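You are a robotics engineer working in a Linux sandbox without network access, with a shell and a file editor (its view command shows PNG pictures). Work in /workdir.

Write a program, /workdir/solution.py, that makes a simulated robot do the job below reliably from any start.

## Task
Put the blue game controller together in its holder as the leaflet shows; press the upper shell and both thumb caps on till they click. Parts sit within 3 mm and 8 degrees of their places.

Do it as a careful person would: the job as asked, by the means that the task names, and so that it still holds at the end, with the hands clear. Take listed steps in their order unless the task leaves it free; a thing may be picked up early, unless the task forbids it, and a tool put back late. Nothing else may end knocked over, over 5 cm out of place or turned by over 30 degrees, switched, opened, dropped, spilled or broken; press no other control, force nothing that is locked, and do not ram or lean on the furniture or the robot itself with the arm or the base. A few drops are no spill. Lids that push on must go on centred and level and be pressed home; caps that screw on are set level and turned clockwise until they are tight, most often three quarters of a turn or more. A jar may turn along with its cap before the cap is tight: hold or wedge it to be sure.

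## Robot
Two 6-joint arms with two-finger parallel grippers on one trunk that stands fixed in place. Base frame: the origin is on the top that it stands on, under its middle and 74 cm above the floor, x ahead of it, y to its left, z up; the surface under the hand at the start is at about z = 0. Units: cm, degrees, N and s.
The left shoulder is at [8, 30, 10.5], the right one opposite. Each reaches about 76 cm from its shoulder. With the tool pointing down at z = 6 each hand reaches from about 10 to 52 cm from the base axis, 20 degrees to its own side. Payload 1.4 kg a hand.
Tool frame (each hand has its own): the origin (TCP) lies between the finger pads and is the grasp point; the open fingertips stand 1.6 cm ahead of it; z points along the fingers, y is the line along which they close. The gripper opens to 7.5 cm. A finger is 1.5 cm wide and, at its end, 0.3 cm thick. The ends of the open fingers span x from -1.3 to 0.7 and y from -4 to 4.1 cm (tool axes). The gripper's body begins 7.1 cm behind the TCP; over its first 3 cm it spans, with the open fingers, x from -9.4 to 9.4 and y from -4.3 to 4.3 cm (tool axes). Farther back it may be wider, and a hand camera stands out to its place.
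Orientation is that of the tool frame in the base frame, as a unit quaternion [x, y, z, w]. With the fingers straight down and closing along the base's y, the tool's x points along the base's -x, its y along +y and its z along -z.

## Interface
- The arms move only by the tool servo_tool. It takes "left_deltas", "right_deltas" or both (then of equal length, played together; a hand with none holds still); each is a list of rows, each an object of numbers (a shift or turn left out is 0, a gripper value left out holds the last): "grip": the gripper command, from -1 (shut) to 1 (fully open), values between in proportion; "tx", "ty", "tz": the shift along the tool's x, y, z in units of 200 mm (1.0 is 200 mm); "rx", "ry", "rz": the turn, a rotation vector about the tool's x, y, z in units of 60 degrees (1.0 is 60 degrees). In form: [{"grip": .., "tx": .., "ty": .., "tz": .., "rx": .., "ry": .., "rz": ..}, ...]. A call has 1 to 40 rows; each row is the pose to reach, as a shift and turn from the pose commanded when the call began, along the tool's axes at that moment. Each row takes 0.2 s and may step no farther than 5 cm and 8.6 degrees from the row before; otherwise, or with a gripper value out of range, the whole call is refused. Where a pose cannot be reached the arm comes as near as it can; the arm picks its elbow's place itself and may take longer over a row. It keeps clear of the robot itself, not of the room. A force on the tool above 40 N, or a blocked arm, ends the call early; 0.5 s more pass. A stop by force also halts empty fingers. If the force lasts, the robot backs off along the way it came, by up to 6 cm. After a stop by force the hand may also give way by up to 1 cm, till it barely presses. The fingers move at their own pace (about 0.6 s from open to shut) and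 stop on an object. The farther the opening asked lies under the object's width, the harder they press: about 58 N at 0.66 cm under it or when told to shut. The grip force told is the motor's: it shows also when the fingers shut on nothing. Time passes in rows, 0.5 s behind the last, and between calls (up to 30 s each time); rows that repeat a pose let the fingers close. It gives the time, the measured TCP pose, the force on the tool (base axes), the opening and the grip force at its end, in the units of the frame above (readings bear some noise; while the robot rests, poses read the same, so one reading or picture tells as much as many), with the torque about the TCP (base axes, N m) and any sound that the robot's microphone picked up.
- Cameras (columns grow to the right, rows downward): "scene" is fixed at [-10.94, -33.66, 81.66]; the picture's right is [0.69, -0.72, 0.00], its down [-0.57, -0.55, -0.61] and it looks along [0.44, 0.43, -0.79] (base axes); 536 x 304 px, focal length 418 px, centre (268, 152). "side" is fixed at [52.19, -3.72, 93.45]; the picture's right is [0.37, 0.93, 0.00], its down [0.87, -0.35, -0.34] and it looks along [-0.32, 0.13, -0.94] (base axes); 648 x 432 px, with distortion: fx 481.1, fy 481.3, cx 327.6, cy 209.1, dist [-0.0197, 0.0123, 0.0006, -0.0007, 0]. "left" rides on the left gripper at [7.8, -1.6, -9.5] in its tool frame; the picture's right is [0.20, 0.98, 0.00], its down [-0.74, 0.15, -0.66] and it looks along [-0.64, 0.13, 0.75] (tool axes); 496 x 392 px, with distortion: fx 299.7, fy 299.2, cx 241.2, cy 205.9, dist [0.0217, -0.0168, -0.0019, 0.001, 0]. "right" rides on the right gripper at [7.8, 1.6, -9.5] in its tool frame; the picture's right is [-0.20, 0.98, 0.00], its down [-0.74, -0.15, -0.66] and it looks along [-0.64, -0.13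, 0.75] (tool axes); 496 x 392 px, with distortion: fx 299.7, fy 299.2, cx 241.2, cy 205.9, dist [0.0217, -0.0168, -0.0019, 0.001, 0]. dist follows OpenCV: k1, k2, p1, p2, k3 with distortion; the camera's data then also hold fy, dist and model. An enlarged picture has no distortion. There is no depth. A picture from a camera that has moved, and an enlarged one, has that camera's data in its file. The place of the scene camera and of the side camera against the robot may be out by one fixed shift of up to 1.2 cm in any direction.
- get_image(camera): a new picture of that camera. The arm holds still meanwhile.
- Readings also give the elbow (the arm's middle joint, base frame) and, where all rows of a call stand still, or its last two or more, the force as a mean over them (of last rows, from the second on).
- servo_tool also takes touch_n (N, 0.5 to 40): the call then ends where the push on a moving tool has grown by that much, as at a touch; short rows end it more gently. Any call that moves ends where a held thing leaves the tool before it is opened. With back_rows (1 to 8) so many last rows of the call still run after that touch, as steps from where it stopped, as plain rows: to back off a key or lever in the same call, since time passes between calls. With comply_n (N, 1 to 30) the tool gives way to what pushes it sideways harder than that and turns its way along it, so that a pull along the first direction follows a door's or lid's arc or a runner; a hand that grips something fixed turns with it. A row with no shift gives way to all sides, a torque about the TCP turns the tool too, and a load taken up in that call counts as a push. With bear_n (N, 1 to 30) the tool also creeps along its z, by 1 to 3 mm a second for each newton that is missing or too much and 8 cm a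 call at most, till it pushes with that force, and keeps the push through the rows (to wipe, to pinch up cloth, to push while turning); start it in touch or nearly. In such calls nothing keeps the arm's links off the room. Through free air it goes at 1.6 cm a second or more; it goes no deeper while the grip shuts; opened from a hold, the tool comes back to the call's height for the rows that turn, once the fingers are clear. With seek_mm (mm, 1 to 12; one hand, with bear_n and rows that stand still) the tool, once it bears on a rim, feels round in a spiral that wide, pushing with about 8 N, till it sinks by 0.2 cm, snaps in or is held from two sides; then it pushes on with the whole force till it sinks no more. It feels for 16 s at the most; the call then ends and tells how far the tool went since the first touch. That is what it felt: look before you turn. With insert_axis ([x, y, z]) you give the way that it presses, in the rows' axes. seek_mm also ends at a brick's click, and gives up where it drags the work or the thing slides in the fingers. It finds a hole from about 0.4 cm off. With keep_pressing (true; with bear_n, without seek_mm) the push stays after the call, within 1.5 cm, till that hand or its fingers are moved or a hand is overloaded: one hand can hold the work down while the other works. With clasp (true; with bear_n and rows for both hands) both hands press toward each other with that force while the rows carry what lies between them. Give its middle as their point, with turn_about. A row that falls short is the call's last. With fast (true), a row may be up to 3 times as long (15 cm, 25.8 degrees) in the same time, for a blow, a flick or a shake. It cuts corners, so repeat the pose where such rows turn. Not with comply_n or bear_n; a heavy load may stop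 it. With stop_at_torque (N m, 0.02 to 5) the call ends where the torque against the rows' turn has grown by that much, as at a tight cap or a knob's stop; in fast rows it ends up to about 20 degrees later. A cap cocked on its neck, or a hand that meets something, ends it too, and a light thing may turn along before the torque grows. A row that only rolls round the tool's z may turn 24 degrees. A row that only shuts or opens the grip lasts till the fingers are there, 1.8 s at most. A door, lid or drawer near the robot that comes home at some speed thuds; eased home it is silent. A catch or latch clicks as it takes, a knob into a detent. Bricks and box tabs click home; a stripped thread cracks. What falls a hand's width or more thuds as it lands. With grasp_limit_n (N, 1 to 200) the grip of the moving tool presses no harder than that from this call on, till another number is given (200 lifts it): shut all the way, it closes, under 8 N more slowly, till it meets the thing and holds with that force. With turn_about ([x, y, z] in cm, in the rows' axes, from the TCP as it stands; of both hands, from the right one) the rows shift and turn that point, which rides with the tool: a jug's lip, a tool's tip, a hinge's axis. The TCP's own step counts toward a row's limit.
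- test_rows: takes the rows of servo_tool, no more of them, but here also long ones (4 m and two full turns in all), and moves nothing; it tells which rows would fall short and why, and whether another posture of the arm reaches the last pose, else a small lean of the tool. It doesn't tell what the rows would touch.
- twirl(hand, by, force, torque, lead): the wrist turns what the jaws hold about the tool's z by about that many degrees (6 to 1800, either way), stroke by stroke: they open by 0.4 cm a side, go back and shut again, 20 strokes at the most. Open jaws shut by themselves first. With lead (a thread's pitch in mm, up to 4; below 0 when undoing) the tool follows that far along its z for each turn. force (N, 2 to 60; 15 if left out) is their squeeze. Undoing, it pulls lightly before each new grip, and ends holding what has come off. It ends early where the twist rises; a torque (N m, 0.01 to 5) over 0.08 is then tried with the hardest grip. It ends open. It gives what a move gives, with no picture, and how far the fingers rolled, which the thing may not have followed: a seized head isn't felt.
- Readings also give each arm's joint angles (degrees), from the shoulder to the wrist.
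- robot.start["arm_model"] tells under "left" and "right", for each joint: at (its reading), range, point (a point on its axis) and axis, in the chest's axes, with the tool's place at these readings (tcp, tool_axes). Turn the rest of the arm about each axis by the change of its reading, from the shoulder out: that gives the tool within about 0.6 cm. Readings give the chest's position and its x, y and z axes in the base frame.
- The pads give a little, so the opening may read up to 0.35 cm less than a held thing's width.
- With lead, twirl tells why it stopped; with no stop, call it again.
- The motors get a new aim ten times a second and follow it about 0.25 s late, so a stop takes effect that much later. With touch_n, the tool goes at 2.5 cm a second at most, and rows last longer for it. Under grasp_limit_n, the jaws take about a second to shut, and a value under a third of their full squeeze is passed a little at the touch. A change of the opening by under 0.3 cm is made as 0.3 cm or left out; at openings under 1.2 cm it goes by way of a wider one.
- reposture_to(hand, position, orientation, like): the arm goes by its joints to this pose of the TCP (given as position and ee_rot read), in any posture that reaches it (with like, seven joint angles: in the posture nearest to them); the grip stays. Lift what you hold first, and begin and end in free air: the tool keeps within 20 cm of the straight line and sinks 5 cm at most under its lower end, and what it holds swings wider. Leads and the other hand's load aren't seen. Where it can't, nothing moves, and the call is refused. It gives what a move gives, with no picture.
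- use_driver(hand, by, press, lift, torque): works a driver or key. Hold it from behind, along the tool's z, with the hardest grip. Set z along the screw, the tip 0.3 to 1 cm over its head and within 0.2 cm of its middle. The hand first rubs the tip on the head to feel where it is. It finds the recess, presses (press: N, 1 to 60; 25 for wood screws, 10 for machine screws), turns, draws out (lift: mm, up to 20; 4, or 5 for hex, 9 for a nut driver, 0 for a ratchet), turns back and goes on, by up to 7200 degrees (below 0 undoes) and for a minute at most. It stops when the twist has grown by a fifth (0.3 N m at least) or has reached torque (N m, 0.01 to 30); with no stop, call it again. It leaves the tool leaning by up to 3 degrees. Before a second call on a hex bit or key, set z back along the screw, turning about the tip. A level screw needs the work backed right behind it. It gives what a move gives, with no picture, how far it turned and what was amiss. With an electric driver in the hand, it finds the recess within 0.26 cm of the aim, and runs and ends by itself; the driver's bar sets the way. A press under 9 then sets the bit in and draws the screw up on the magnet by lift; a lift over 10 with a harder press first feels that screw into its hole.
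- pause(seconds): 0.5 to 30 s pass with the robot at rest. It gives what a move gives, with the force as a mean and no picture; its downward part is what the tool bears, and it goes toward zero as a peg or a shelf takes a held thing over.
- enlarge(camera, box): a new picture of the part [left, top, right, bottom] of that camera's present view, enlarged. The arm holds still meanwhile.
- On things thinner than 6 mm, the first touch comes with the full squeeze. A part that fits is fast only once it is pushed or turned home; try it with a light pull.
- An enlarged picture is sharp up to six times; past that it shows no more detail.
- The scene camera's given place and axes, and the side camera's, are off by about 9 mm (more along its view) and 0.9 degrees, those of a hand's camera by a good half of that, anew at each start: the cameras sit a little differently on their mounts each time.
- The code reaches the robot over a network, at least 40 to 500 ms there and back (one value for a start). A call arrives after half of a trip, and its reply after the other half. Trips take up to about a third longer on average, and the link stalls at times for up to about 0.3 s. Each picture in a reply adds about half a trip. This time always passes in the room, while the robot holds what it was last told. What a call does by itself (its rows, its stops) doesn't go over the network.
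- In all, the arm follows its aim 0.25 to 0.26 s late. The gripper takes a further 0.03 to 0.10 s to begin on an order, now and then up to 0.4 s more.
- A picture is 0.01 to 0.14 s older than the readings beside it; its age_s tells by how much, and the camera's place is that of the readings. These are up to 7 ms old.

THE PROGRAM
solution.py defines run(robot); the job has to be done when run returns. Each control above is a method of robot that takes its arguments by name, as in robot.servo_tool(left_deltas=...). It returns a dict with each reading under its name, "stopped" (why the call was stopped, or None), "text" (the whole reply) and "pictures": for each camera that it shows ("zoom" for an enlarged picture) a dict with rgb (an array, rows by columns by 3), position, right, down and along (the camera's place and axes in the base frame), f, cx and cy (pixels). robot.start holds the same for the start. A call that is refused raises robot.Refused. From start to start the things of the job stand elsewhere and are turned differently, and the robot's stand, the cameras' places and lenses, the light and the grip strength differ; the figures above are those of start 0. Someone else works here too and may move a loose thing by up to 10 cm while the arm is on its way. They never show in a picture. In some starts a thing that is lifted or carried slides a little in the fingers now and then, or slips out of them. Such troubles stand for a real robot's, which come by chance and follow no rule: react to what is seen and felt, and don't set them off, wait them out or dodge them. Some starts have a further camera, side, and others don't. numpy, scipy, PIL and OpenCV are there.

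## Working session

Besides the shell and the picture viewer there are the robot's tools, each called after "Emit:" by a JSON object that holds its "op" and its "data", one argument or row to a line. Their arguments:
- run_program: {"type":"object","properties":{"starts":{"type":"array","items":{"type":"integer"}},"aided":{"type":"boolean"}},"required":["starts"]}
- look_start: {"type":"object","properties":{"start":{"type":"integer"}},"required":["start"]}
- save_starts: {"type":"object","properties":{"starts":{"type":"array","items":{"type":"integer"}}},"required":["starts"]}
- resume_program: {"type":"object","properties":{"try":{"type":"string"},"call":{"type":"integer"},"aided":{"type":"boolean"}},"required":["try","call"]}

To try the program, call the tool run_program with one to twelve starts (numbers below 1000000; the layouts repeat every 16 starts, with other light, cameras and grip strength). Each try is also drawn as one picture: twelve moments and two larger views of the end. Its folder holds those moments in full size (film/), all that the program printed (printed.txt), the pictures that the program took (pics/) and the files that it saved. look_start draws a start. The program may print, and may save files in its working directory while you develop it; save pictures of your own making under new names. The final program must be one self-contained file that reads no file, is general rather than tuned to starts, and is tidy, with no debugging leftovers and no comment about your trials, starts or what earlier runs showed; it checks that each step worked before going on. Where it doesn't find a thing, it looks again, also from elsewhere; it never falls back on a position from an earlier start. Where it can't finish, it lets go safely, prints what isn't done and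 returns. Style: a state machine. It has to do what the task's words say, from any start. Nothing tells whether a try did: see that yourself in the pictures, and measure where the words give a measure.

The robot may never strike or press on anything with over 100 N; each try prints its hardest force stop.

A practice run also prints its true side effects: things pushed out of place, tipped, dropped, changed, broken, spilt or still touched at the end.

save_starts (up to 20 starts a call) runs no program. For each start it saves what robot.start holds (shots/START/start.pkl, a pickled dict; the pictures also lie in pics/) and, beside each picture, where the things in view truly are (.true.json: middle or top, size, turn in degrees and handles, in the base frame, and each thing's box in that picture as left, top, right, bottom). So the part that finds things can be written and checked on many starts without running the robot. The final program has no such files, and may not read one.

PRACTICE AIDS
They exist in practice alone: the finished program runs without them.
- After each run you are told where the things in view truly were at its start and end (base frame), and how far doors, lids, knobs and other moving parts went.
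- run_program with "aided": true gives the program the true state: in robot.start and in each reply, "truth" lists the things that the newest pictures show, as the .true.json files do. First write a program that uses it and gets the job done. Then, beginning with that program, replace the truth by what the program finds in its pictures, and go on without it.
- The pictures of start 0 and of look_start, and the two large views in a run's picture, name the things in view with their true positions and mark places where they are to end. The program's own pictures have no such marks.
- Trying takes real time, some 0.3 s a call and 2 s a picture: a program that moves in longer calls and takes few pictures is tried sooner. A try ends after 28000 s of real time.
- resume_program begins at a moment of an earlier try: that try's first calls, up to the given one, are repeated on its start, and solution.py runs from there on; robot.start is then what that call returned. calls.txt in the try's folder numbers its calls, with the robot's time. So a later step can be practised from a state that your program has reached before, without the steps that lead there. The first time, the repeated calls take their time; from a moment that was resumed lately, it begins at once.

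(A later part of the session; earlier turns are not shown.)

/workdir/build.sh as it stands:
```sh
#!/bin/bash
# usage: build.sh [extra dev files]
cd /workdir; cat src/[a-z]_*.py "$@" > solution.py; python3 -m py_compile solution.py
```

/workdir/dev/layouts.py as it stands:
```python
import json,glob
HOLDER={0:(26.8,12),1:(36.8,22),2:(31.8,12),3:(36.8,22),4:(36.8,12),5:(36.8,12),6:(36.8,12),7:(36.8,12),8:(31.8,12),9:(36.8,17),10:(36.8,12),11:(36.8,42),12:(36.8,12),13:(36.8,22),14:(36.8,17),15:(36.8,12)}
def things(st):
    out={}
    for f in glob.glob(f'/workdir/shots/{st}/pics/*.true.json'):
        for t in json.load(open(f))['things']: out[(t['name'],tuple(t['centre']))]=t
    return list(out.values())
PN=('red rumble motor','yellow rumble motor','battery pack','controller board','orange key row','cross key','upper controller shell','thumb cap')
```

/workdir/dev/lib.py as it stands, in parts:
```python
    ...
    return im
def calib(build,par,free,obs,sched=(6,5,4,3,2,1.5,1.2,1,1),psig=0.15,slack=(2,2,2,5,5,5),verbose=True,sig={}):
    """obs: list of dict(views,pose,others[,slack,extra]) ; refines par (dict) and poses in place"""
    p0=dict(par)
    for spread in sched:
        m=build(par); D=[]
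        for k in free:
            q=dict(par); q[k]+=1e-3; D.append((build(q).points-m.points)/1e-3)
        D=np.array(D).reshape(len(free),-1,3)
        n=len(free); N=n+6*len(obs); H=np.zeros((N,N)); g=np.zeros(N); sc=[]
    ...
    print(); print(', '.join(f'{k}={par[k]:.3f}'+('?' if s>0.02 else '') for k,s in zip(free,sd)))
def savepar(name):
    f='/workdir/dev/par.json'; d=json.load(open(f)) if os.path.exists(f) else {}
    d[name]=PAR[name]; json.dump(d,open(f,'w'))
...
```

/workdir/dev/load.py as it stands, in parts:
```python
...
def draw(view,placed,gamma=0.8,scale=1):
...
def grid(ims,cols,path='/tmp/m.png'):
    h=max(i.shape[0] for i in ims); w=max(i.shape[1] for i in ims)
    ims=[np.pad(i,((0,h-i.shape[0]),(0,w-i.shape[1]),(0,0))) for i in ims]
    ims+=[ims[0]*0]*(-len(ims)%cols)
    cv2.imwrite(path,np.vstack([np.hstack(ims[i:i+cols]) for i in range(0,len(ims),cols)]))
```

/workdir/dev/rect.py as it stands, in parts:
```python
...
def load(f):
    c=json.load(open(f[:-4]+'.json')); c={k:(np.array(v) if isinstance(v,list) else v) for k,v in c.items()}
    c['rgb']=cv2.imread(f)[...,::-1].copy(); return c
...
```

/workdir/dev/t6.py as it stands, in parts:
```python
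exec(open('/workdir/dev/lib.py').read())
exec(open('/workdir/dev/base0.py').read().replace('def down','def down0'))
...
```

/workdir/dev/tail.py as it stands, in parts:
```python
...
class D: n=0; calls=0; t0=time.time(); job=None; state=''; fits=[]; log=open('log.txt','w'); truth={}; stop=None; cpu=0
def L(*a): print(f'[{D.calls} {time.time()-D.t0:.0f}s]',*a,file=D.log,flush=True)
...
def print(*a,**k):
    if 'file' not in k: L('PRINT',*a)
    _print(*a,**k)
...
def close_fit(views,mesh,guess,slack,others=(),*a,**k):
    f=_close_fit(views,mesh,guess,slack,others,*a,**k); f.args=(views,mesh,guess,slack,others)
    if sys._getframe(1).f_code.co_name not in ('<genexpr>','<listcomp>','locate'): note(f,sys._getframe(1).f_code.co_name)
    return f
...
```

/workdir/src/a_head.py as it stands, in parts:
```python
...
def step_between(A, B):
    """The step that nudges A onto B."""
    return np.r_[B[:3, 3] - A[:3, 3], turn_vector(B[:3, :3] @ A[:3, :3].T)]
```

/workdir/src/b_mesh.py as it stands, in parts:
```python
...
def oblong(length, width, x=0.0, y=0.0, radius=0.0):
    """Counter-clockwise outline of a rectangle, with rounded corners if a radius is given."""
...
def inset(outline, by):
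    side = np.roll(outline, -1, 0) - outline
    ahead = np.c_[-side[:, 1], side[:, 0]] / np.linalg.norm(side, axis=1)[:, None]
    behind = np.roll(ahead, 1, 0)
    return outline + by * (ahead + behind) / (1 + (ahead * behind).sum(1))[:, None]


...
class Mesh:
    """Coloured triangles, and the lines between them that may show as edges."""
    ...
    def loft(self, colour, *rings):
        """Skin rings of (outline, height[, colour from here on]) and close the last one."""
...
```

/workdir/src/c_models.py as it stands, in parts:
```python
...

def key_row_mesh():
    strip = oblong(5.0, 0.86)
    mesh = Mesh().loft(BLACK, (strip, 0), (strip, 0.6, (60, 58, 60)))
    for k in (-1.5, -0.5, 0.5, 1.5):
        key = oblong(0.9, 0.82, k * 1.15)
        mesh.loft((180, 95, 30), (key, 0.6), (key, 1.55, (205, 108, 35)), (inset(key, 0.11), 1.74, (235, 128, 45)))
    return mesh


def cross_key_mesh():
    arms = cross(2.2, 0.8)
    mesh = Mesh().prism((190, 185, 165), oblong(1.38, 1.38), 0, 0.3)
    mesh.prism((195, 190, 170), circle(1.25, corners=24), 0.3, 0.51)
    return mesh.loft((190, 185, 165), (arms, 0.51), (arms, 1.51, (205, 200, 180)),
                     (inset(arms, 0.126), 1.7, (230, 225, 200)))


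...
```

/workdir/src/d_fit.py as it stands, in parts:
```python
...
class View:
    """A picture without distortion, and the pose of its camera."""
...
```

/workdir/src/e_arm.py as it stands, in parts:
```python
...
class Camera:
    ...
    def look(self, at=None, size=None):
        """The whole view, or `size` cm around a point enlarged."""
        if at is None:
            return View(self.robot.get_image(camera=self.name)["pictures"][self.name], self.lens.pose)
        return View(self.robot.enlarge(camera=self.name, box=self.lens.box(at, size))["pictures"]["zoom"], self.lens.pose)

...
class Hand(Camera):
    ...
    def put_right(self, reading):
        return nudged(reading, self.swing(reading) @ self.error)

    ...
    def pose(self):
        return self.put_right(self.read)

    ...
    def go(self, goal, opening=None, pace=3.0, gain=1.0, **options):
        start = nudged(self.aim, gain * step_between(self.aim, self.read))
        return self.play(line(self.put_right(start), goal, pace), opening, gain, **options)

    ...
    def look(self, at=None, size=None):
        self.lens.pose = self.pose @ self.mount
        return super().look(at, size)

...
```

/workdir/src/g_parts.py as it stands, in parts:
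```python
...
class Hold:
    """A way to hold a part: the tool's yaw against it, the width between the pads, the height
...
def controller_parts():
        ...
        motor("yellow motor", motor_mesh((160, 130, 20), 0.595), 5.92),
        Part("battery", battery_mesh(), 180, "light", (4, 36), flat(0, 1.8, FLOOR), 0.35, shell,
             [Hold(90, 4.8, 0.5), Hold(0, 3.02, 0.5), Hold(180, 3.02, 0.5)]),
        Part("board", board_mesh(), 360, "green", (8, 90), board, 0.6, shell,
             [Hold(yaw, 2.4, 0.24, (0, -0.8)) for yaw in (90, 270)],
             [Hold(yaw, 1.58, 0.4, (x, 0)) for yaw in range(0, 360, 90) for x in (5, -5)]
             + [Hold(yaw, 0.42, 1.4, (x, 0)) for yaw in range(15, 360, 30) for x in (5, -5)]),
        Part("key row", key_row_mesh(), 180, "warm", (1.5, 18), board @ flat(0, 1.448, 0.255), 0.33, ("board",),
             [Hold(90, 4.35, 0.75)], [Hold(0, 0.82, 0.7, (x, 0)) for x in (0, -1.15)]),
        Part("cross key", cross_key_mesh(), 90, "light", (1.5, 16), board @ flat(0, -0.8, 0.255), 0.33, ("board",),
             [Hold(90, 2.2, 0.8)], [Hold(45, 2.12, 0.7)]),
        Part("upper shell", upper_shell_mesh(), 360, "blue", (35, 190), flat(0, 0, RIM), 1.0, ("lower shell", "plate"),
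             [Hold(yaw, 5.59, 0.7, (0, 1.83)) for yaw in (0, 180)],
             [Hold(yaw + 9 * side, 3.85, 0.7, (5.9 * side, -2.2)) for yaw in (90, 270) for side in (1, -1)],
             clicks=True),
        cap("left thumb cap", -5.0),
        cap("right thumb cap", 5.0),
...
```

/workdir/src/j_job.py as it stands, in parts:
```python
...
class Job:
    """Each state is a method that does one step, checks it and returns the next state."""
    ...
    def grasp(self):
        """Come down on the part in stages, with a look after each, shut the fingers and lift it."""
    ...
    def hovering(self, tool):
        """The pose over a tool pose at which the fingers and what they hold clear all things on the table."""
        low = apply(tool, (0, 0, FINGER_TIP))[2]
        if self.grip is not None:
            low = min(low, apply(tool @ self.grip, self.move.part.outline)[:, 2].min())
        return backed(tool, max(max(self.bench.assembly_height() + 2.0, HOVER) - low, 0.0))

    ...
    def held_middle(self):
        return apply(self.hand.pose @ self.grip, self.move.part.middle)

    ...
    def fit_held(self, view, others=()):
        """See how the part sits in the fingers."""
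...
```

View /tmp/m.png

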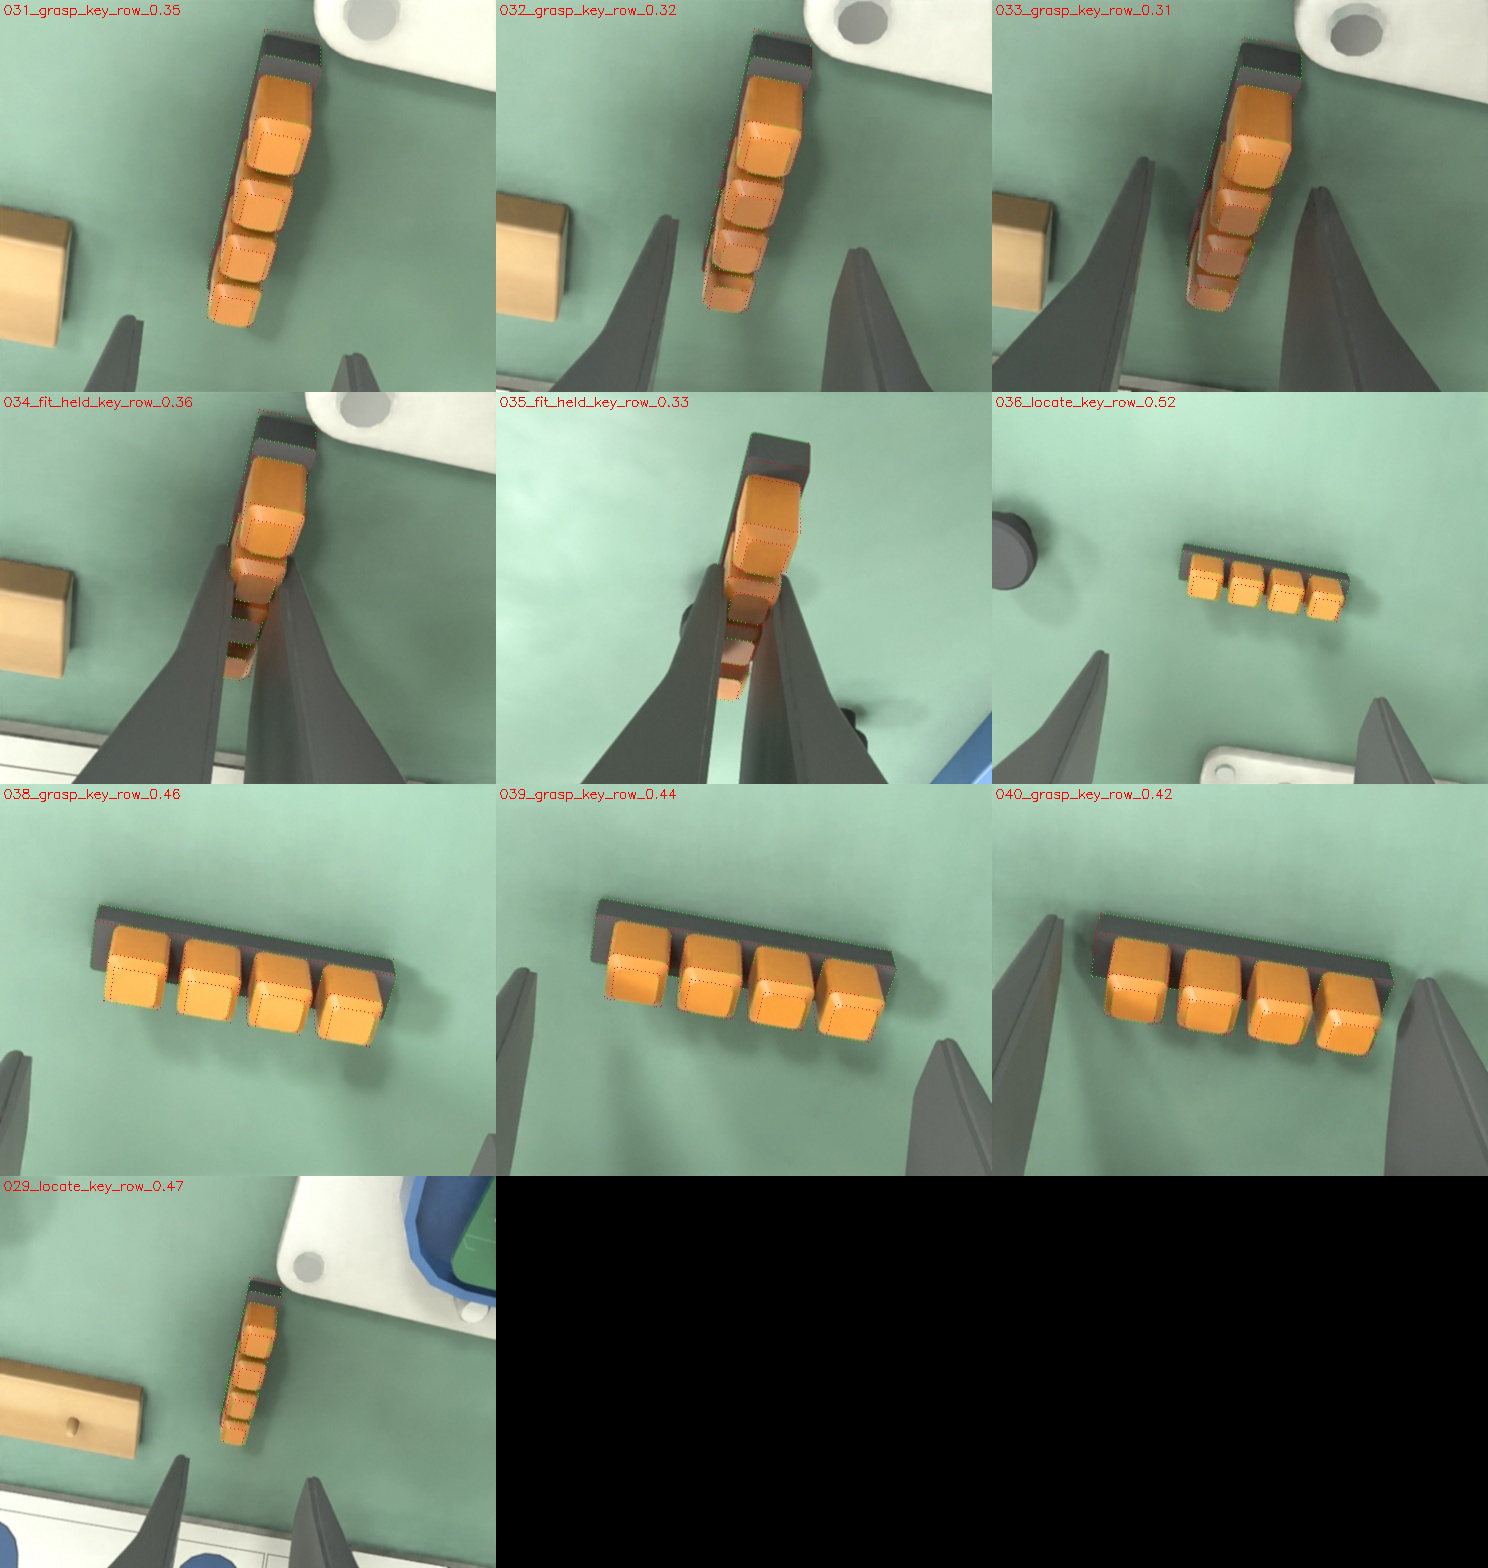

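```bash
cd /workdir && cat > dev/t8.py <<'EOF'
exec(open('/workdir/dev/load.py').read())
src=open('/workdir/dev/lib.py').read(); exec(src[src.index('def calib'):src.index('def savepar')])
def unpack(d):
    v=View.__new__(View); v.rgb=cv2.imdecode(d['jpg'],1).astype('f4'); v.height,v.width=v.rgb.shape[:2]; v.f=d['f']; v.centre=d['centre']; v.pose=d['pose']; return v
def mk(d):
    m=Mesh(); vars(m).update(d); return m
def loadfit(f):
    d=pickle.load(open(f,'rb')); d['views']=[unpack(v) for v in d['views']]
    if 'others' in d: d['others']=[(mk(m),T) for m,T in d['others']]; d['mesh']=mk(d['mesh'])
    return d
EOF
cat > /tmp/k.py <<'EOF'
exec(open('/workdir/dev/t8.py').read())
obs=[loadfit(f) for f in sorted(glob.glob('/workdir/runs/016_start14/f/*key_row*.pkl'))]
ims=[cv2.resize(np.clip(255*(o['views'][0].rgb/255)**0.7,0,255).astype('u1')[...,::-1],None,fx=1.6,fy=1.6,interpolation=cv2.INTER_CUBIC) for o in (obs[4],obs[5],obs[3],obs[-1])]
grid(ims,2)
EOF
python3 /tmp/k.py
```

```text
(no output)
```

View /tmp/m.png

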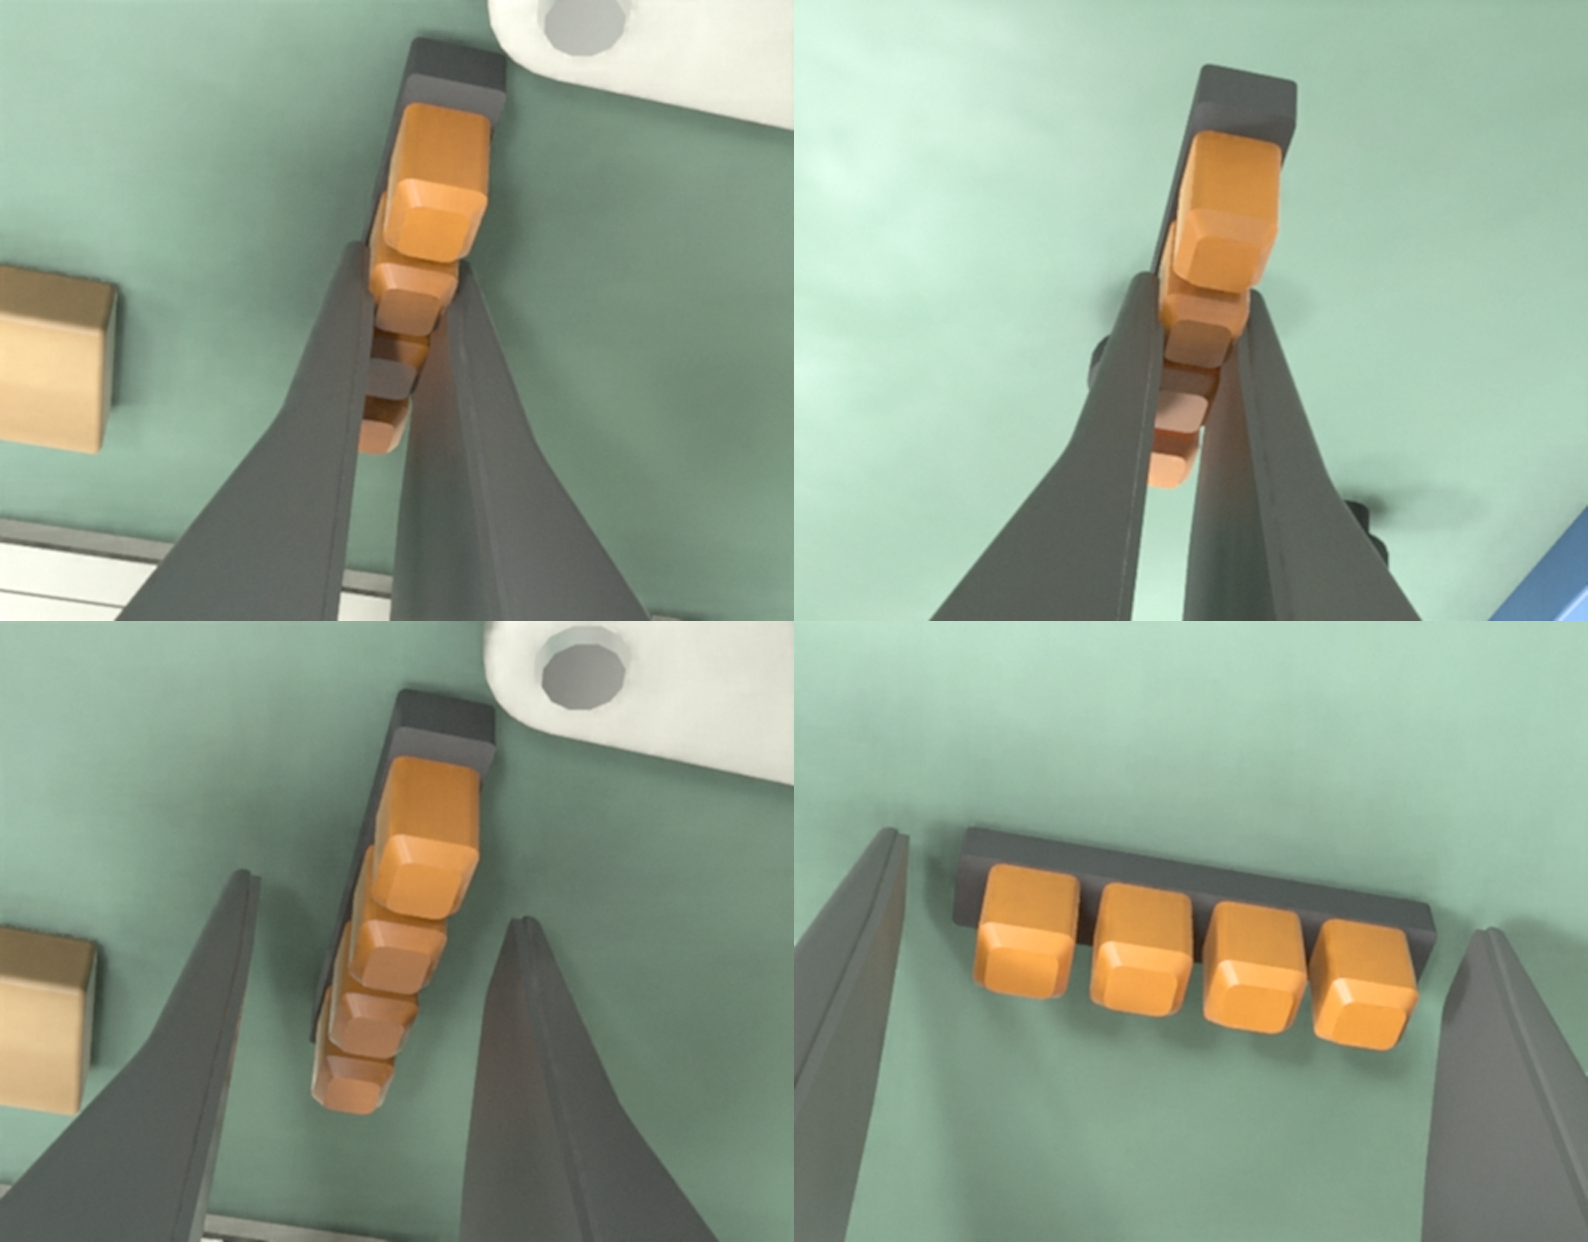

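```bash
cd /workdir && cat > /tmp/k.py <<'EOF'
exec(open('/workdir/dev/t8.py').read())
fs=sorted(glob.glob('/workdir/runs/016_start14/f/*key_row*.pkl'))+sorted(glob.glob('/workdir/runs/012_start14/f/*key_row*.pkl'))
obs=[loadfit(f) for f in fs]; obs=[o for o,f in zip(obs,fs) if float(f[-8:-4])>0.3]
for o in obs: o['prior']=o['pose'].copy(); o['slack']=(1,1,0.3,2,2,3)
par=dict(L=5.0,W=0.86,h=0.6,pitch=1.15,k=0.9,kw=0.82,h1=1.55,top=1.74,ch=0.11,r=0.17,sr=0.08)
def build(p):
    strip=oblong(p['L'],p['W'],radius=p['sr'])
    mesh=Mesh().loft((75,75,78),(strip,0),(strip,p['h'],(50,50,52)))
    for k in (-1.5,-0.5,0.5,1.5):
        key=oblong(p['k'],p['kw'],k*p['pitch'],0,p['r'])
        mesh.loft((255,140,40),(key,p['h']),(key,p['h1'],(255,140,45)),(inset(key,p['ch']),p['top'],(220,120,38)))
    return mesh
calib(build,par,list(par),obs)
m=build(par)
print([round(close_fit(o['views'],m,o['pose'],o['slack'],o['others']).score,2) for o in obs]); print([o['pose'][2,3].round(2) for o in obs])
grid([draw(o['views'][0],[(m,o['pose'])]+o['others'],scale=1.5) for o in (obs[4],obs[5],obs[3],obs[9])],2)
EOF
python3 /tmp/k.py; python3 - <<'EOF'
import json,glob
for t in json.load(open(glob.glob('/workdir/shots/14/pics/*scene.true.json')[0])): print(t)
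EOF
```

```text
spread 6 score 0.538; spread 5 score 0.602; spread 4 score 0.617; spread 3 score 0.634; spread 2 score 0.633; spread 1.5 score 0.636; spread 1.2 score 0.636; spread 1 score 0.641; spread 1 score 0.642; 
L=5.035?, W=0.898, h=0.528, pitch=1.164, k=0.929, kw=0.837, h1=1.478, top=1.693, ch=0.165, r=0.144, sr=0.014
[0.7, 0.61, 0.6, 0.55, 0.55, 0.61, 0.7, 0.7, 0.71, 0.67, 0.68]
[np.float64(-0.03), np.float64(0.02), np.float64(-0.03), np.float64(0.12), np.float64(-0.03), np.float64(6.24), np.float64(0.01), np.float64(-0.02), np.float64(-0.0), np.float64(0.06), np.float64(-0.12)]
time_s
things
```

View /tmp/m.png

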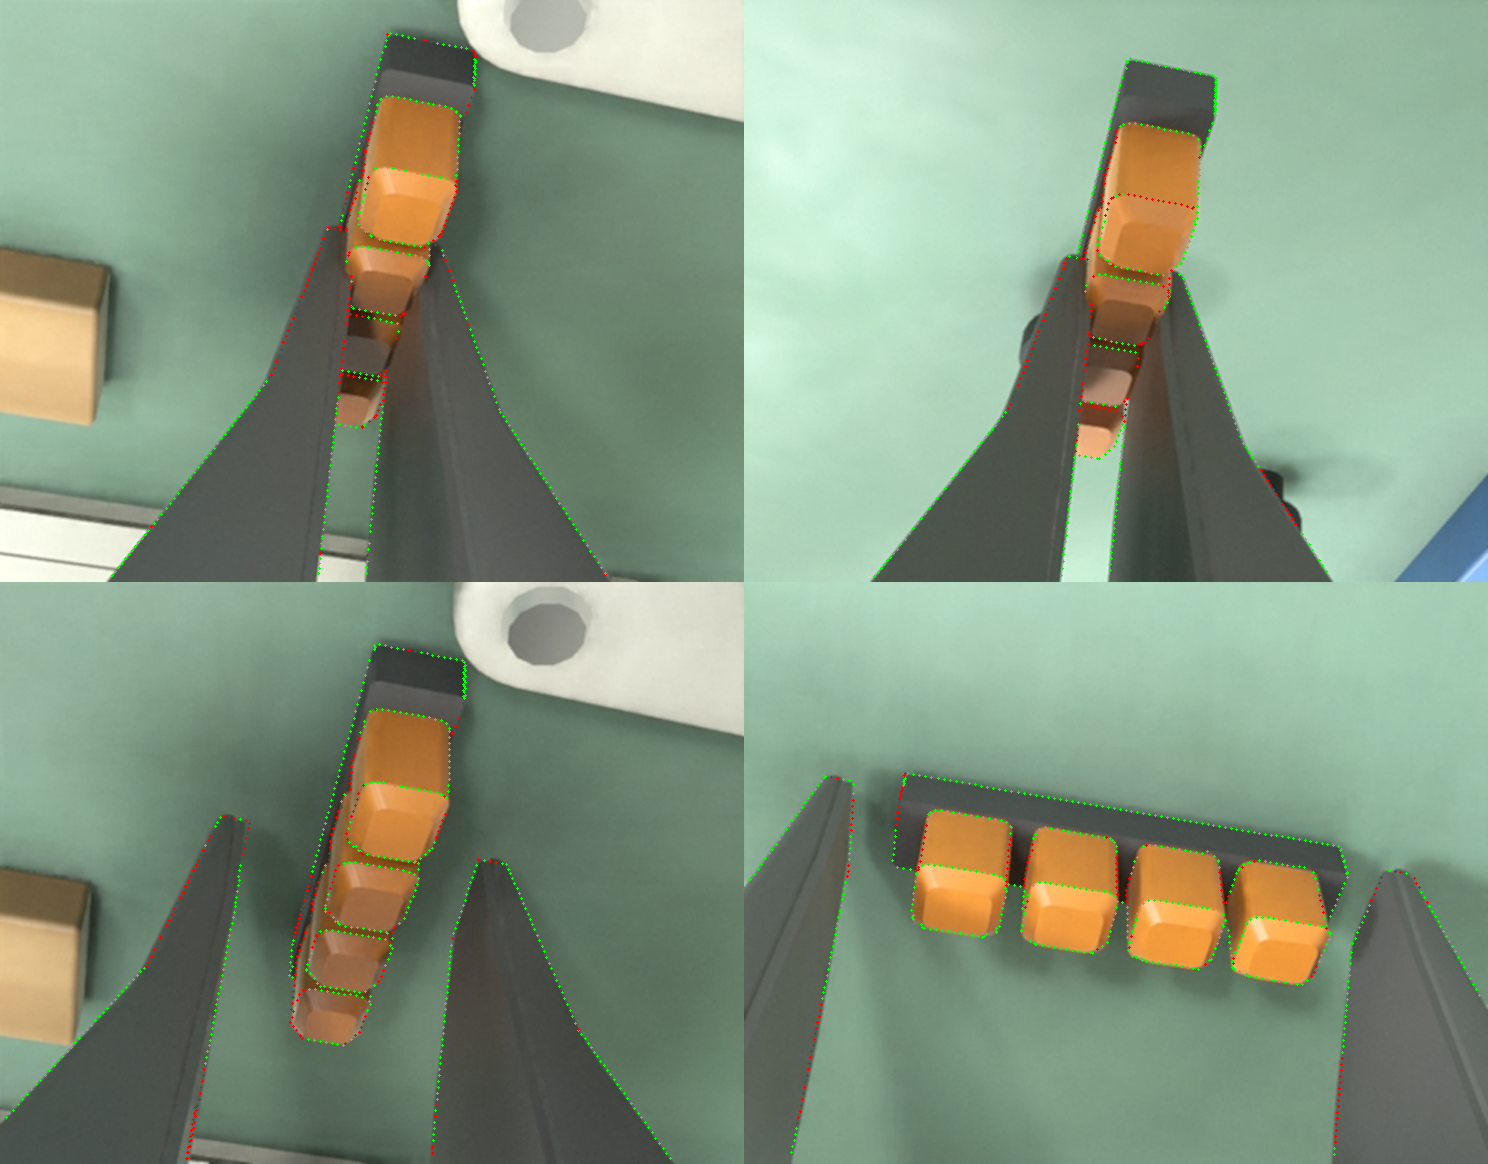

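```bash
cd /workdir && sed -n '1,3p;70,110p' runs/016_start14/calls.txt | cut -c1-200; wc -l runs/016_start14/calls.txt; ls runs/016_start14/pics | tail -5; python3 - <<'EOF'
import json,glob
for t in json.load(open(glob.glob('/workdir/shots/14/pics/*scene.true.json')[0]))['things']: print(t)
EOF
```

```text
1 0.2 s get_image
2 0.8 s enlarge
3 1.4 s get_image
70 86.2 s enlarge
71 87.9 s servo_tool
72 89.0 s servo_tool
73 90.0 s servo_tool
74 91.0 s servo_tool
75 91.4 s get_image
76 91.9 s enlarge
77 93.6 s servo_tool
78 94.7 s servo_tool
79 95.7 s servo_tool
80 96.8 s servo_tool
81 97.1 s get_image
82 97.6 s enlarge
83 100.1 s servo_tool
84 100.5 s get_image
85 101.0 s enlarge
86 102.7 s servo_tool
87 103.7 s servo_tool
88 104.8 s servo_tool
89 105.8 s servo_tool
90 106.2 s get_image
91 106.7 s enlarge
92 108.4 s servo_tool
93 109.5 s servo_tool
94 110.5 s servo_tool
95 111.6 s servo_tool
96 111.9 s get_image
97 112.4 s enlarge
98 114.1 s servo_tool
99 115.2 s servo_tool
100 116.2 s servo_tool
101 117.3 s servo_tool
102 117.6 s get_image
103 118.1 s enlarge
104 119.8 s servo_tool
105 120.9 s servo_tool
106 121.9 s servo_tool
107 123.0 s servo_tool
108 123.3 s get_image
109 123.8 s enlarge
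110 125.5 s servo_tool
373 runs/016_start14/calls.txt
409_zoom.png
411_zoom.json
411_zoom.png
413_zoom.json
413_zoom.png
{'name': 'red rumble motor', 'centre': [23.6, 7.5, 1.2], 'size': [2.0, 2.0, 2.3], 'yaw': 67.0, 'tilt': 0, 'foot_top_z': [0.0, 2.3], 'box': [254, 210, 262, 222]}
{'name': 'yellow rumble motor', 'centre': [28.5, 33.9, 1.2], 'size': [2.0, 2.0, 2.3], 'yaw': -85.0, 'tilt': 0, 'foot_top_z': [0.0, 2.3], 'box': [212, 162, 219, 172]}
{'name': 'battery pack', 'centre': [17.2, 17.7, 0.6], 'size': [4.8, 3.0, 1.1], 'yaw': -85.0, 'tilt': 0, 'foot_top_z': [0.0, 1.1], 'box': [203, 201, 224, 217]}
{'name': 'controller board', 'centre': [37.7, 30.8, 1.1], 'size': [12.4, 4.4, 2.1], 'yaw': -180.0, 'tilt': 0, 'foot_top_z': [0.0, 2.1], 'box': [227, 153, 267, 174]}
{'name': 'cross key', 'centre': [14.5, 1.6, 0.9], 'size': [2.5, 2.5, 1.7], 'yaw': -145.0, 'tilt': 0, 'foot_top_z': [0.0, 1.7], 'box': [237, 240, 249, 251]}
{'name': 'orange key row', 'centre': [45.6, 7.5, 0.9], 'size': [5.0, 0.9, 1.7], 'yaw': 1.0, 'tilt': 0, 'foot_top_z': [0.0, 1.7], 'box': [314, 181, 329, 192]}
{'name': 'upper controller shell', 'centre': [38.6, -7.8, 1.0], 'size': [15.9, 9.1, 1.9], 'yaw': 89.0, 'tilt': 0, 'foot_top_z': [0.0, 1.9], 'box': [315, 200, 353, 241]}
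{'name': 'thumb cap', 'centre': [29.3, -4.7, 0.9], 'size': [2.0, 2.0, 1.7], 'yaw': 112.0, 'tilt': 0, 'foot_top_z': [0.0, 1.7], 'box': [306, 227, 315, 237]}
{'name': 'thumb cap', 'centre': [23.9, 0.6, 0.9], 'size': [2.0, 2.0, 1.7], 'yaw': -120.0, 'tilt': 0, 'foot_top_z': [0.0, 1.7], 'box': [274, 226, 282, 235]}
{'name': 'keypad board', 'centre': [47.0, -30.0, 2.4], 'size': [19.2, 4.0, 2.0], 'yaw': -90.0, 'tilt': 0, 'foot_top_z': [1.4, 3.4], 'box': [409, 229, 502, 287]}
{'name': 'key switch', 'centre': [33.2, -30.5, 0.8], 'size': [1.6, 1.6, 1.5], 'yaw': -90.0, 'tilt': 0, 'foot_top_z': [0.0, 1.5], 'box': [412, 287, 423, 297]}
{'name': 'long board rest', 'centre': [47.0, -30.0, 0.7], 'size': [13.0, 2.4, 1.4], 'yaw': -90.0, 'tilt': 0, 'foot_top_z': [0.0, 1.4], 'box': [422, 246, 480, 281]}
{'name': 'key switch', 'centre': [32.8, -25.5, 0.8], 'size': [1.6, 1.6, 1.5], 'yaw': -90.0, 'tilt': 0, 'foot_top_z': [0.0, 1.5], 'box': [390, 273, 400, 283]}
{'name': 'small board rest', 'centre': [46.5, 36.0, 0.7], 'size': [8.6, 2.6, 1.4], 'yaw': -90.0, 'tilt': 0, 'foot_top_z': [0.0, 1.4], 'box': [248, 140, 271, 156]}
{'name': 'key switch', 'centre': [33.2, -20.5, 0.8], 'size': [1.6, 1.6, 1.5], 'yaw': -90.0, 'tilt': 0, 'foot_top_z': [0.0, 1.5]}
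{'name': 'lower controller shell', 'centre': [36.8, 17.0, 1.7], 'size': [15.9, 9.1, 2.1], 'yaw': -90.0, 'tilt': 0, 'foot_top_z': [0.6, 2.7], 'box': [247, 165, 302, 200]}
```

```bash
cd /workdir && for r in 012 015 016; do grep -h -A0 -B1 "fit_held" runs/$r*/log.txt | grep -A1 " grasp " | cut -c1-200; done; python3 - <<'EOF'
import json,glob
fs=sorted(glob.glob('/workdir/runs/016_start14/pics/*.json'))[-26:]
for f in fs:
    d=json.load(open(f)); print(f[-16:],{k:d[k] for k in d if k in ('position','age_s','time_s')})
EOF
```

```text
[298 30s]    #15 grasp board score 0.65 n 702 at [37.99 30.76 -0.04] yaw 179.5 tilt 0.1 moved [-0.01  0.12 -0.04  0.04 -0.11  0.18] 
[304 36s]    #16 fit_held board score 0.65 n 660 at [38.05 31.03 -0.02] yaw 179.5 tilt 0.1 moved [-0.    0.13 -0.   -0.12  0.03 -0.33] 
--
[340 73s]    #33 grasp key row score 0.31 n 472 at [45.76  7.56  0.1 ] yaw 1.0 tilt 0.1 moved [-0.03 -0.13  0.1   0.05 -0.09 -0.64] 
[346 77s]    #34 fit_held key row score 0.36 n 322 at [45.76  7.62 -0.06] yaw 1.8 tilt 2.5 moved [-0.02  0.05 -0.39  2.43 -0.01  0.82] 
cs/339_zoom.json {'position': [37.37, 38.96, 11.57], 'age_s': 0.022}
cs/345_zoom.json {'position': [37.02, 39.26, 11.55], 'age_s': 0.037}
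cs/349_left.json {'position': [30.31, 15.6, 16.92], 'age_s': 0.029}
cs/350_zoom.json {'position': [30.31, 15.6, 16.92], 'age_s': 0.038}
cs/354_left.json {'position': [30.27, 15.59, 14.53], 'age_s': 0.044}
cs/355_zoom.json {'position': [30.27, 15.59, 14.53], 'age_s': 0.031}
cs/357_left.json {'position': [30.28, 15.69, 14.44], 'age_s': 0.017}
cs/358_zoom.json {'position': [30.28, 15.69, 14.44], 'age_s': 0.036}
cs/360_left.json {'position': [30.31, 15.78, 14.48], 'age_s': 0.019}
cs/361_zoom.json {'position': [30.31, 15.79, 14.48], 'age_s': 0.039}
cs/364_left.json {'position': [30.32, 15.81, 13.67], 'age_s': 0.038}
cs/365_zoom.json {'position': [30.32, 15.81, 13.67], 'age_s': 0.014}
cs/372_left.json {'position': [30.47, 15.85, 16.87], 'age_s': 0.035}
cs/373_zoom.json {'position': [30.47, 15.85, 16.87], 'age_s': 0.022}
cs/376_zoom.json {'position': [33.98, 6.02, 15.11], 'age_s': 0.014}
cs/377_left.json {'position': [33.98, 6.02, 15.11], 'age_s': 0.024}
cs/379_zoom.json {'position': [34.41, 5.97, 14.09], 'age_s': 0.023}
cs/381_zoom.json {'position': [35.31, 6.29, 11.25], 'age_s': 0.019}
cs/383_zoom.json {'position': [35.82, 6.0, 9.58], 'age_s': 0.039}
cs/390_zoom.json {'position': [35.64, 6.13, 9.75], 'age_s': 0.024}
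cs/394_zoom.json {'position': [23.6, 19.09, 16.42], 'age_s': 0.041}
cs/406_zoom.json {'position': [16.34, 5.91, 17.19], 'age_s': 0.027}
cs/407_left.json {'position': [16.34, 5.91, 17.19], 'age_s': 0.037}
cs/409_zoom.json {'position': [15.86, 6.56, 16.32], 'age_s': 0.026}
cs/411_zoom.json {'position': [16.0, 6.21, 13.65], 'age_s': 0.046}
cs/413_zoom.json {'position': [16.07, 6.36, 11.64], 'age_s': 0.042}
```

```bash
cd /workdir && python3 - <<'EOF'
import re
p='src/c_models.py'; s=open(p).read()
a=s.index('def key_row_mesh'); b=s.index('def cross_key_mesh')
s=s[:a]+'''def key_row_mesh():
    strip = oblong(5.0, 0.9)
    mesh = Mesh().loft((75, 75, 78), (strip, 0), (strip, 0.52, (50, 50, 52)))
    for x in 1.157 * np.arange(-1.5, 2):
        key, crown = oblong(0.92, 0.835, x, 0, 0.145), oblong(0.6, 0.52, x, 0, 0.08)
        mesh.loft((255, 140, 40), (key, 0.52), (key, 1.48), (crown, 1.7, (220, 120, 38)))
    return mesh


'''+s[b:]
open(p,'w').write(s)
p='src/g_parts.py'; s=open(p).read()
s=s.replace("[Hold(90, 4.35, 0.75)], [Hold(0, 0.82, 0.7, (x, 0)) for x in (0, -1.15)])","[Hold(90, 4.39, 0.9), Hold(0, 0.84, 0.75), Hold(180, 0.84, 0.75)],\n             [Hold(0, 0.84, 0.7, (x, 0)) for x in (1.15, -1.15)])")
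open(p,'w').write(s)
EOF
cat > dev/r.py <<'EOF'
RESUME=('/workdir/runs/016_start14',358)
D.stop=lambda s,n: n in ('recover','press')
EOF
./build.sh dev/tail.py dev/r.py
```

```text
(no output)
```

Emit:
{"op": "resume_program", "data": {
  "try": "016_start14",
  "call": 358,
  "aided": true
}}

```text
start 14: the program ran to its end; ended at 408 s after 15 calls; force stops 0; side effects: gp keys is still touched; picture: runs/017_start14/film.png
truly, at the start (base frame, cm): red rumble motor middle [23.6, 7.5, 1.2], turned 67.0 degrees; yellow rumble motor middle [28.5, 33.9, 1.2], turned -85.0 degrees; battery pack middle [17.2, 17.7, 0.6], turned -85.0 degrees; controller board middle [37.7, 30.8, 1.1], turned -180.0 degrees; cross key middle [14.5, 1.6, 0.9], turned -145.0 degrees; orange key row middle [45.6, 7.5, 0.9], turned 1.0 degrees; upper controller shell middle [38.6, -7.8, 1.0], turned 89.0 degrees; thumb cap middle [29.3, -4.7, 0.9], turned 112.0 degrees; thumb cap middle [23.9, 0.6, 0.9], turned -120.0 degrees; keypad board middle [47.0, -30.0, 2.4], turned -90.0 degrees; key switch middle [33.2, -30.5, 0.8], turned -90.0 degrees; long board rest middle [47.0, -30.0, 0.7], turned -90.0 degrees; key switch middle [32.8, -25.5, 0.8], turned -90.0 degrees; small board rest middle [46.5, 36.0, 0.7], turned -90.0 degrees; key switch middle [33.2, -20.5, 0.8], turned -90.0 degrees; lower controller shell middle [36.8, 17.0, 1.7], turned -90.0 degrees
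truly, at the end (base frame, cm): red rumble motor middle [34.3, 23.0, 2.1], turned 112.0 degrees; yellow rumble motor middle [34.3, 11.1, 2.1], turned -115.0 degrees; battery pack middle [38.5, 17.0, 1.5], turned -90.0 degrees; controller board middle [38.4, 17.1, 3.2], turned -90.0 degrees; cross key middle [14.5, 1.6, 0.9], turned -145.0 degrees; orange key row middle [23.6, 7.9, 0.9], turned -88.0 degrees; upper controller shell middle [38.6, -7.8, 1.0], turned 89.0 degrees; thumb cap middle [29.3, -4.7, 0.9], turned 112.0 degrees; thumb cap middle [23.9, 0.6, 0.9], turned -120.0 degrees; keypad board middle [47.0, -30.0, 2.4], turned -90.0 degrees; key switch middle [33.2, -30.5, 0.8], turned -90.0 degrees; long board rest middle [47.0, -30.0, 0.7], turned -90.0 degrees; key switch middle [32.8, -25.5, 0.8], turned -90.0 degrees; key switch middle [33.2, -20.5, 0.8], turned -90.0 degrees; lower controller shell middle [36.7, 17.1, 1.7], turned -90.0 degrees; key switch middle [27.0, -30.5, 0.8], turned -90.0 degrees
key row: the fingers hold 4.9 cm, not 4.3
```

```bash
cd /workdir && cut -c1-220 runs/017*/log.txt; python3 - <<'EOF'
import json,glob
fs=sorted(glob.glob('/workdir/runs/017_start14/pics/*.json'))[-6:]
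for f in fs:
    d=json.load(open(f)); print(f[-16:],{k:d[k] for k in d if k in ('position','age_s','time_s')})
EOF
ls runs/017*/film
```

```text
[358 71s] == approach key row (robot 0s)
[361 74s]    #1 locate key row score 0.67 n 244 at [23.72  8.04  0.15] yaw -89.0 tilt 0.1 moved [-0.11 -0.01  0.15 -0.03  0.05 -6.46] left
[362 75s] == grasp key row (robot 4s)
[364 77s]    #3 grasp key row score 0.66 n 458 at [23.68  8.01 -0.05] yaw -89.1 tilt 0.2 moved [-0.04 -0.03 -0.05 -0.12  0.11 -0.19] 
[366 78s]    #4 grasp key row score 0.65 n 469 at [23.7   8.06 -0.01] yaw -89.2 tilt 0.2 moved [ 0.01  0.03 -0.01 -0.11  0.12 -0.05] 
[368 79s]    #5 grasp key row score 0.64 n 459 at [23.72  8.06 -0.03] yaw -89.2 tilt 0.1 moved [ 0.01 -0.   -0.03 -0.11  0.05  0.02] 
[373 83s] PRINT key row: the fingers hold 4.9 cm, not 4.3
[373 83s] == recover key row (robot 11s)
[373 83s] END
cs/407_zoom.json {'position': [16.26, 5.93, 17.24], 'age_s': 0.044}
cs/408_left.json {'position': [16.27, 5.93, 17.24], 'age_s': 0.02}
cs/410_zoom.json {'position': [15.93, 6.51, 16.38], 'age_s': 0.019}
cs/412_zoom.json {'position': [16.07, 6.23, 13.75], 'age_s': 0.036}
cs/414_zoom.json {'position': [16.19, 6.38, 11.91], 'age_s': 0.018}
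00_286s.png
01_301s.png
02_301s.png
03_317s.png
04_335s.png
05_335s.png
06_353s.png
07_353s.png
08_372s.png
09_394s.png
10_394s.png
11_408s.png
```

```bash
cd /workdir && cat > dev/r.py <<'EOF'
RESUME=('/workdir/runs/017_start14',373,'exp')
def exp(s):
    h=s.hand; L('pose',h.pose[:3,3],'aim',h.put_right(h.aim)[:3,3],'F',h.force, 'planned',(s.part.pose@s.move.grasp)[:3,3])
    s.fit_held(h.look(s.held_middle(),6)); L('grip',step_between(np.eye(4),s.move.grasp@s.grip))
    s.part.pose=None
    h.go(s.hovering(h.pose),pace=1.5,gain=0.0); L(h.opening)
    s.fit_held(h.look(s.held_middle(),6)); L('grip',step_between(np.eye(4),s.move.grasp@s.grip))
    s.move.hold.width=5.0
    return s.carry
Job.exp=exp
D.stop=lambda s,n: n in ('recover','press')
EOF
./build.sh dev/tail.py dev/r.py
```

```text
(no output)
```

Emit:
{"op": "resume_program", "data": {
  "try": "017_start14",
  "call": 373,
  "aided": true
}}

```text
start 14: the program ran to its end; ended at 503 s after 91 calls; force stops 0; side effects: gp cross is still touched; picture: runs/018_start14/film.png
truly, at the start (base frame, cm): red rumble motor middle [23.6, 7.5, 1.2], turned 67.0 degrees; yellow rumble motor middle [28.5, 33.9, 1.2], turned -85.0 degrees; battery pack middle [17.2, 17.7, 0.6], turned -85.0 degrees; controller board middle [37.7, 30.8, 1.1], turned -180.0 degrees; cross key middle [14.5, 1.6, 0.9], turned -145.0 degrees; orange key row middle [45.6, 7.5, 0.9], turned 1.0 degrees; upper controller shell middle [38.6, -7.8, 1.0], turned 89.0 degrees; thumb cap middle [29.3, -4.7, 0.9], turned 112.0 degrees; thumb cap middle [23.9, 0.6, 0.9], turned -120.0 degrees; keypad board middle [47.0, -30.0, 2.4], turned -90.0 degrees; key switch middle [33.2, -30.5, 0.8], turned -90.0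 degrees; long board rest middle [47.0, -30.0, 0.7], turned -90.0 degrees; key switch middle [32.8, -25.5, 0.8], turned -90.0 degrees; small board rest middle [46.5, 36.0, 0.7], turned -90.0 degrees; key switch middle [33.2, -20.5, 0.8], turned -90.0 degrees; lower controller shell middle [36.8, 17.0, 1.7], turned -90.0 degrees
truly, at the end (base frame, cm): red rumble motor middle [34.3, 22.9, 2.1], turned 111.0 degrees; yellow rumble motor middle [34.4, 11.1, 2.1], turned -115.0 degrees; controller board middle [38.5, 17.1, 3.1], turned -90.0 degrees; cross key middle [38.0, 17.1, 3.6], turned -89.0 degrees; orange key row middle [40.0, 17.0, 3.2], turned -90.0 degrees; upper controller shell middle [38.6, -7.8, 1.0], turned 89.0 degrees; thumb cap middle [29.3, -4.7, 0.9], turned 112.0 degrees; thumb cap middle [23.9, 0.6, 0.9], turned -120.0 degrees; lower controller shell middle [36.8, 17.1, 1.7], turned -90.0 degrees; keypad board middle [47.0, -30.0, 2.4], turned -90.0 degrees; key switch middle [33.2, -30.5, 0.8], turned -90.0 degrees; long board rest middle [47.0, -30.0, 0.7], turned -90.0 degrees; key switch middle [32.8, -25.5, 0.8], turned -90.0 degrees; key switch middle [33.2, -20.5, 0.8], turned -90.0 degrees; key switch middle [27.0, -30.5, 0.8], turned -90.0 degrees; key switch middle [27.4, -25.5, 0.8], turned -90.0 degrees
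cross key: it doesn't go into its seat
```

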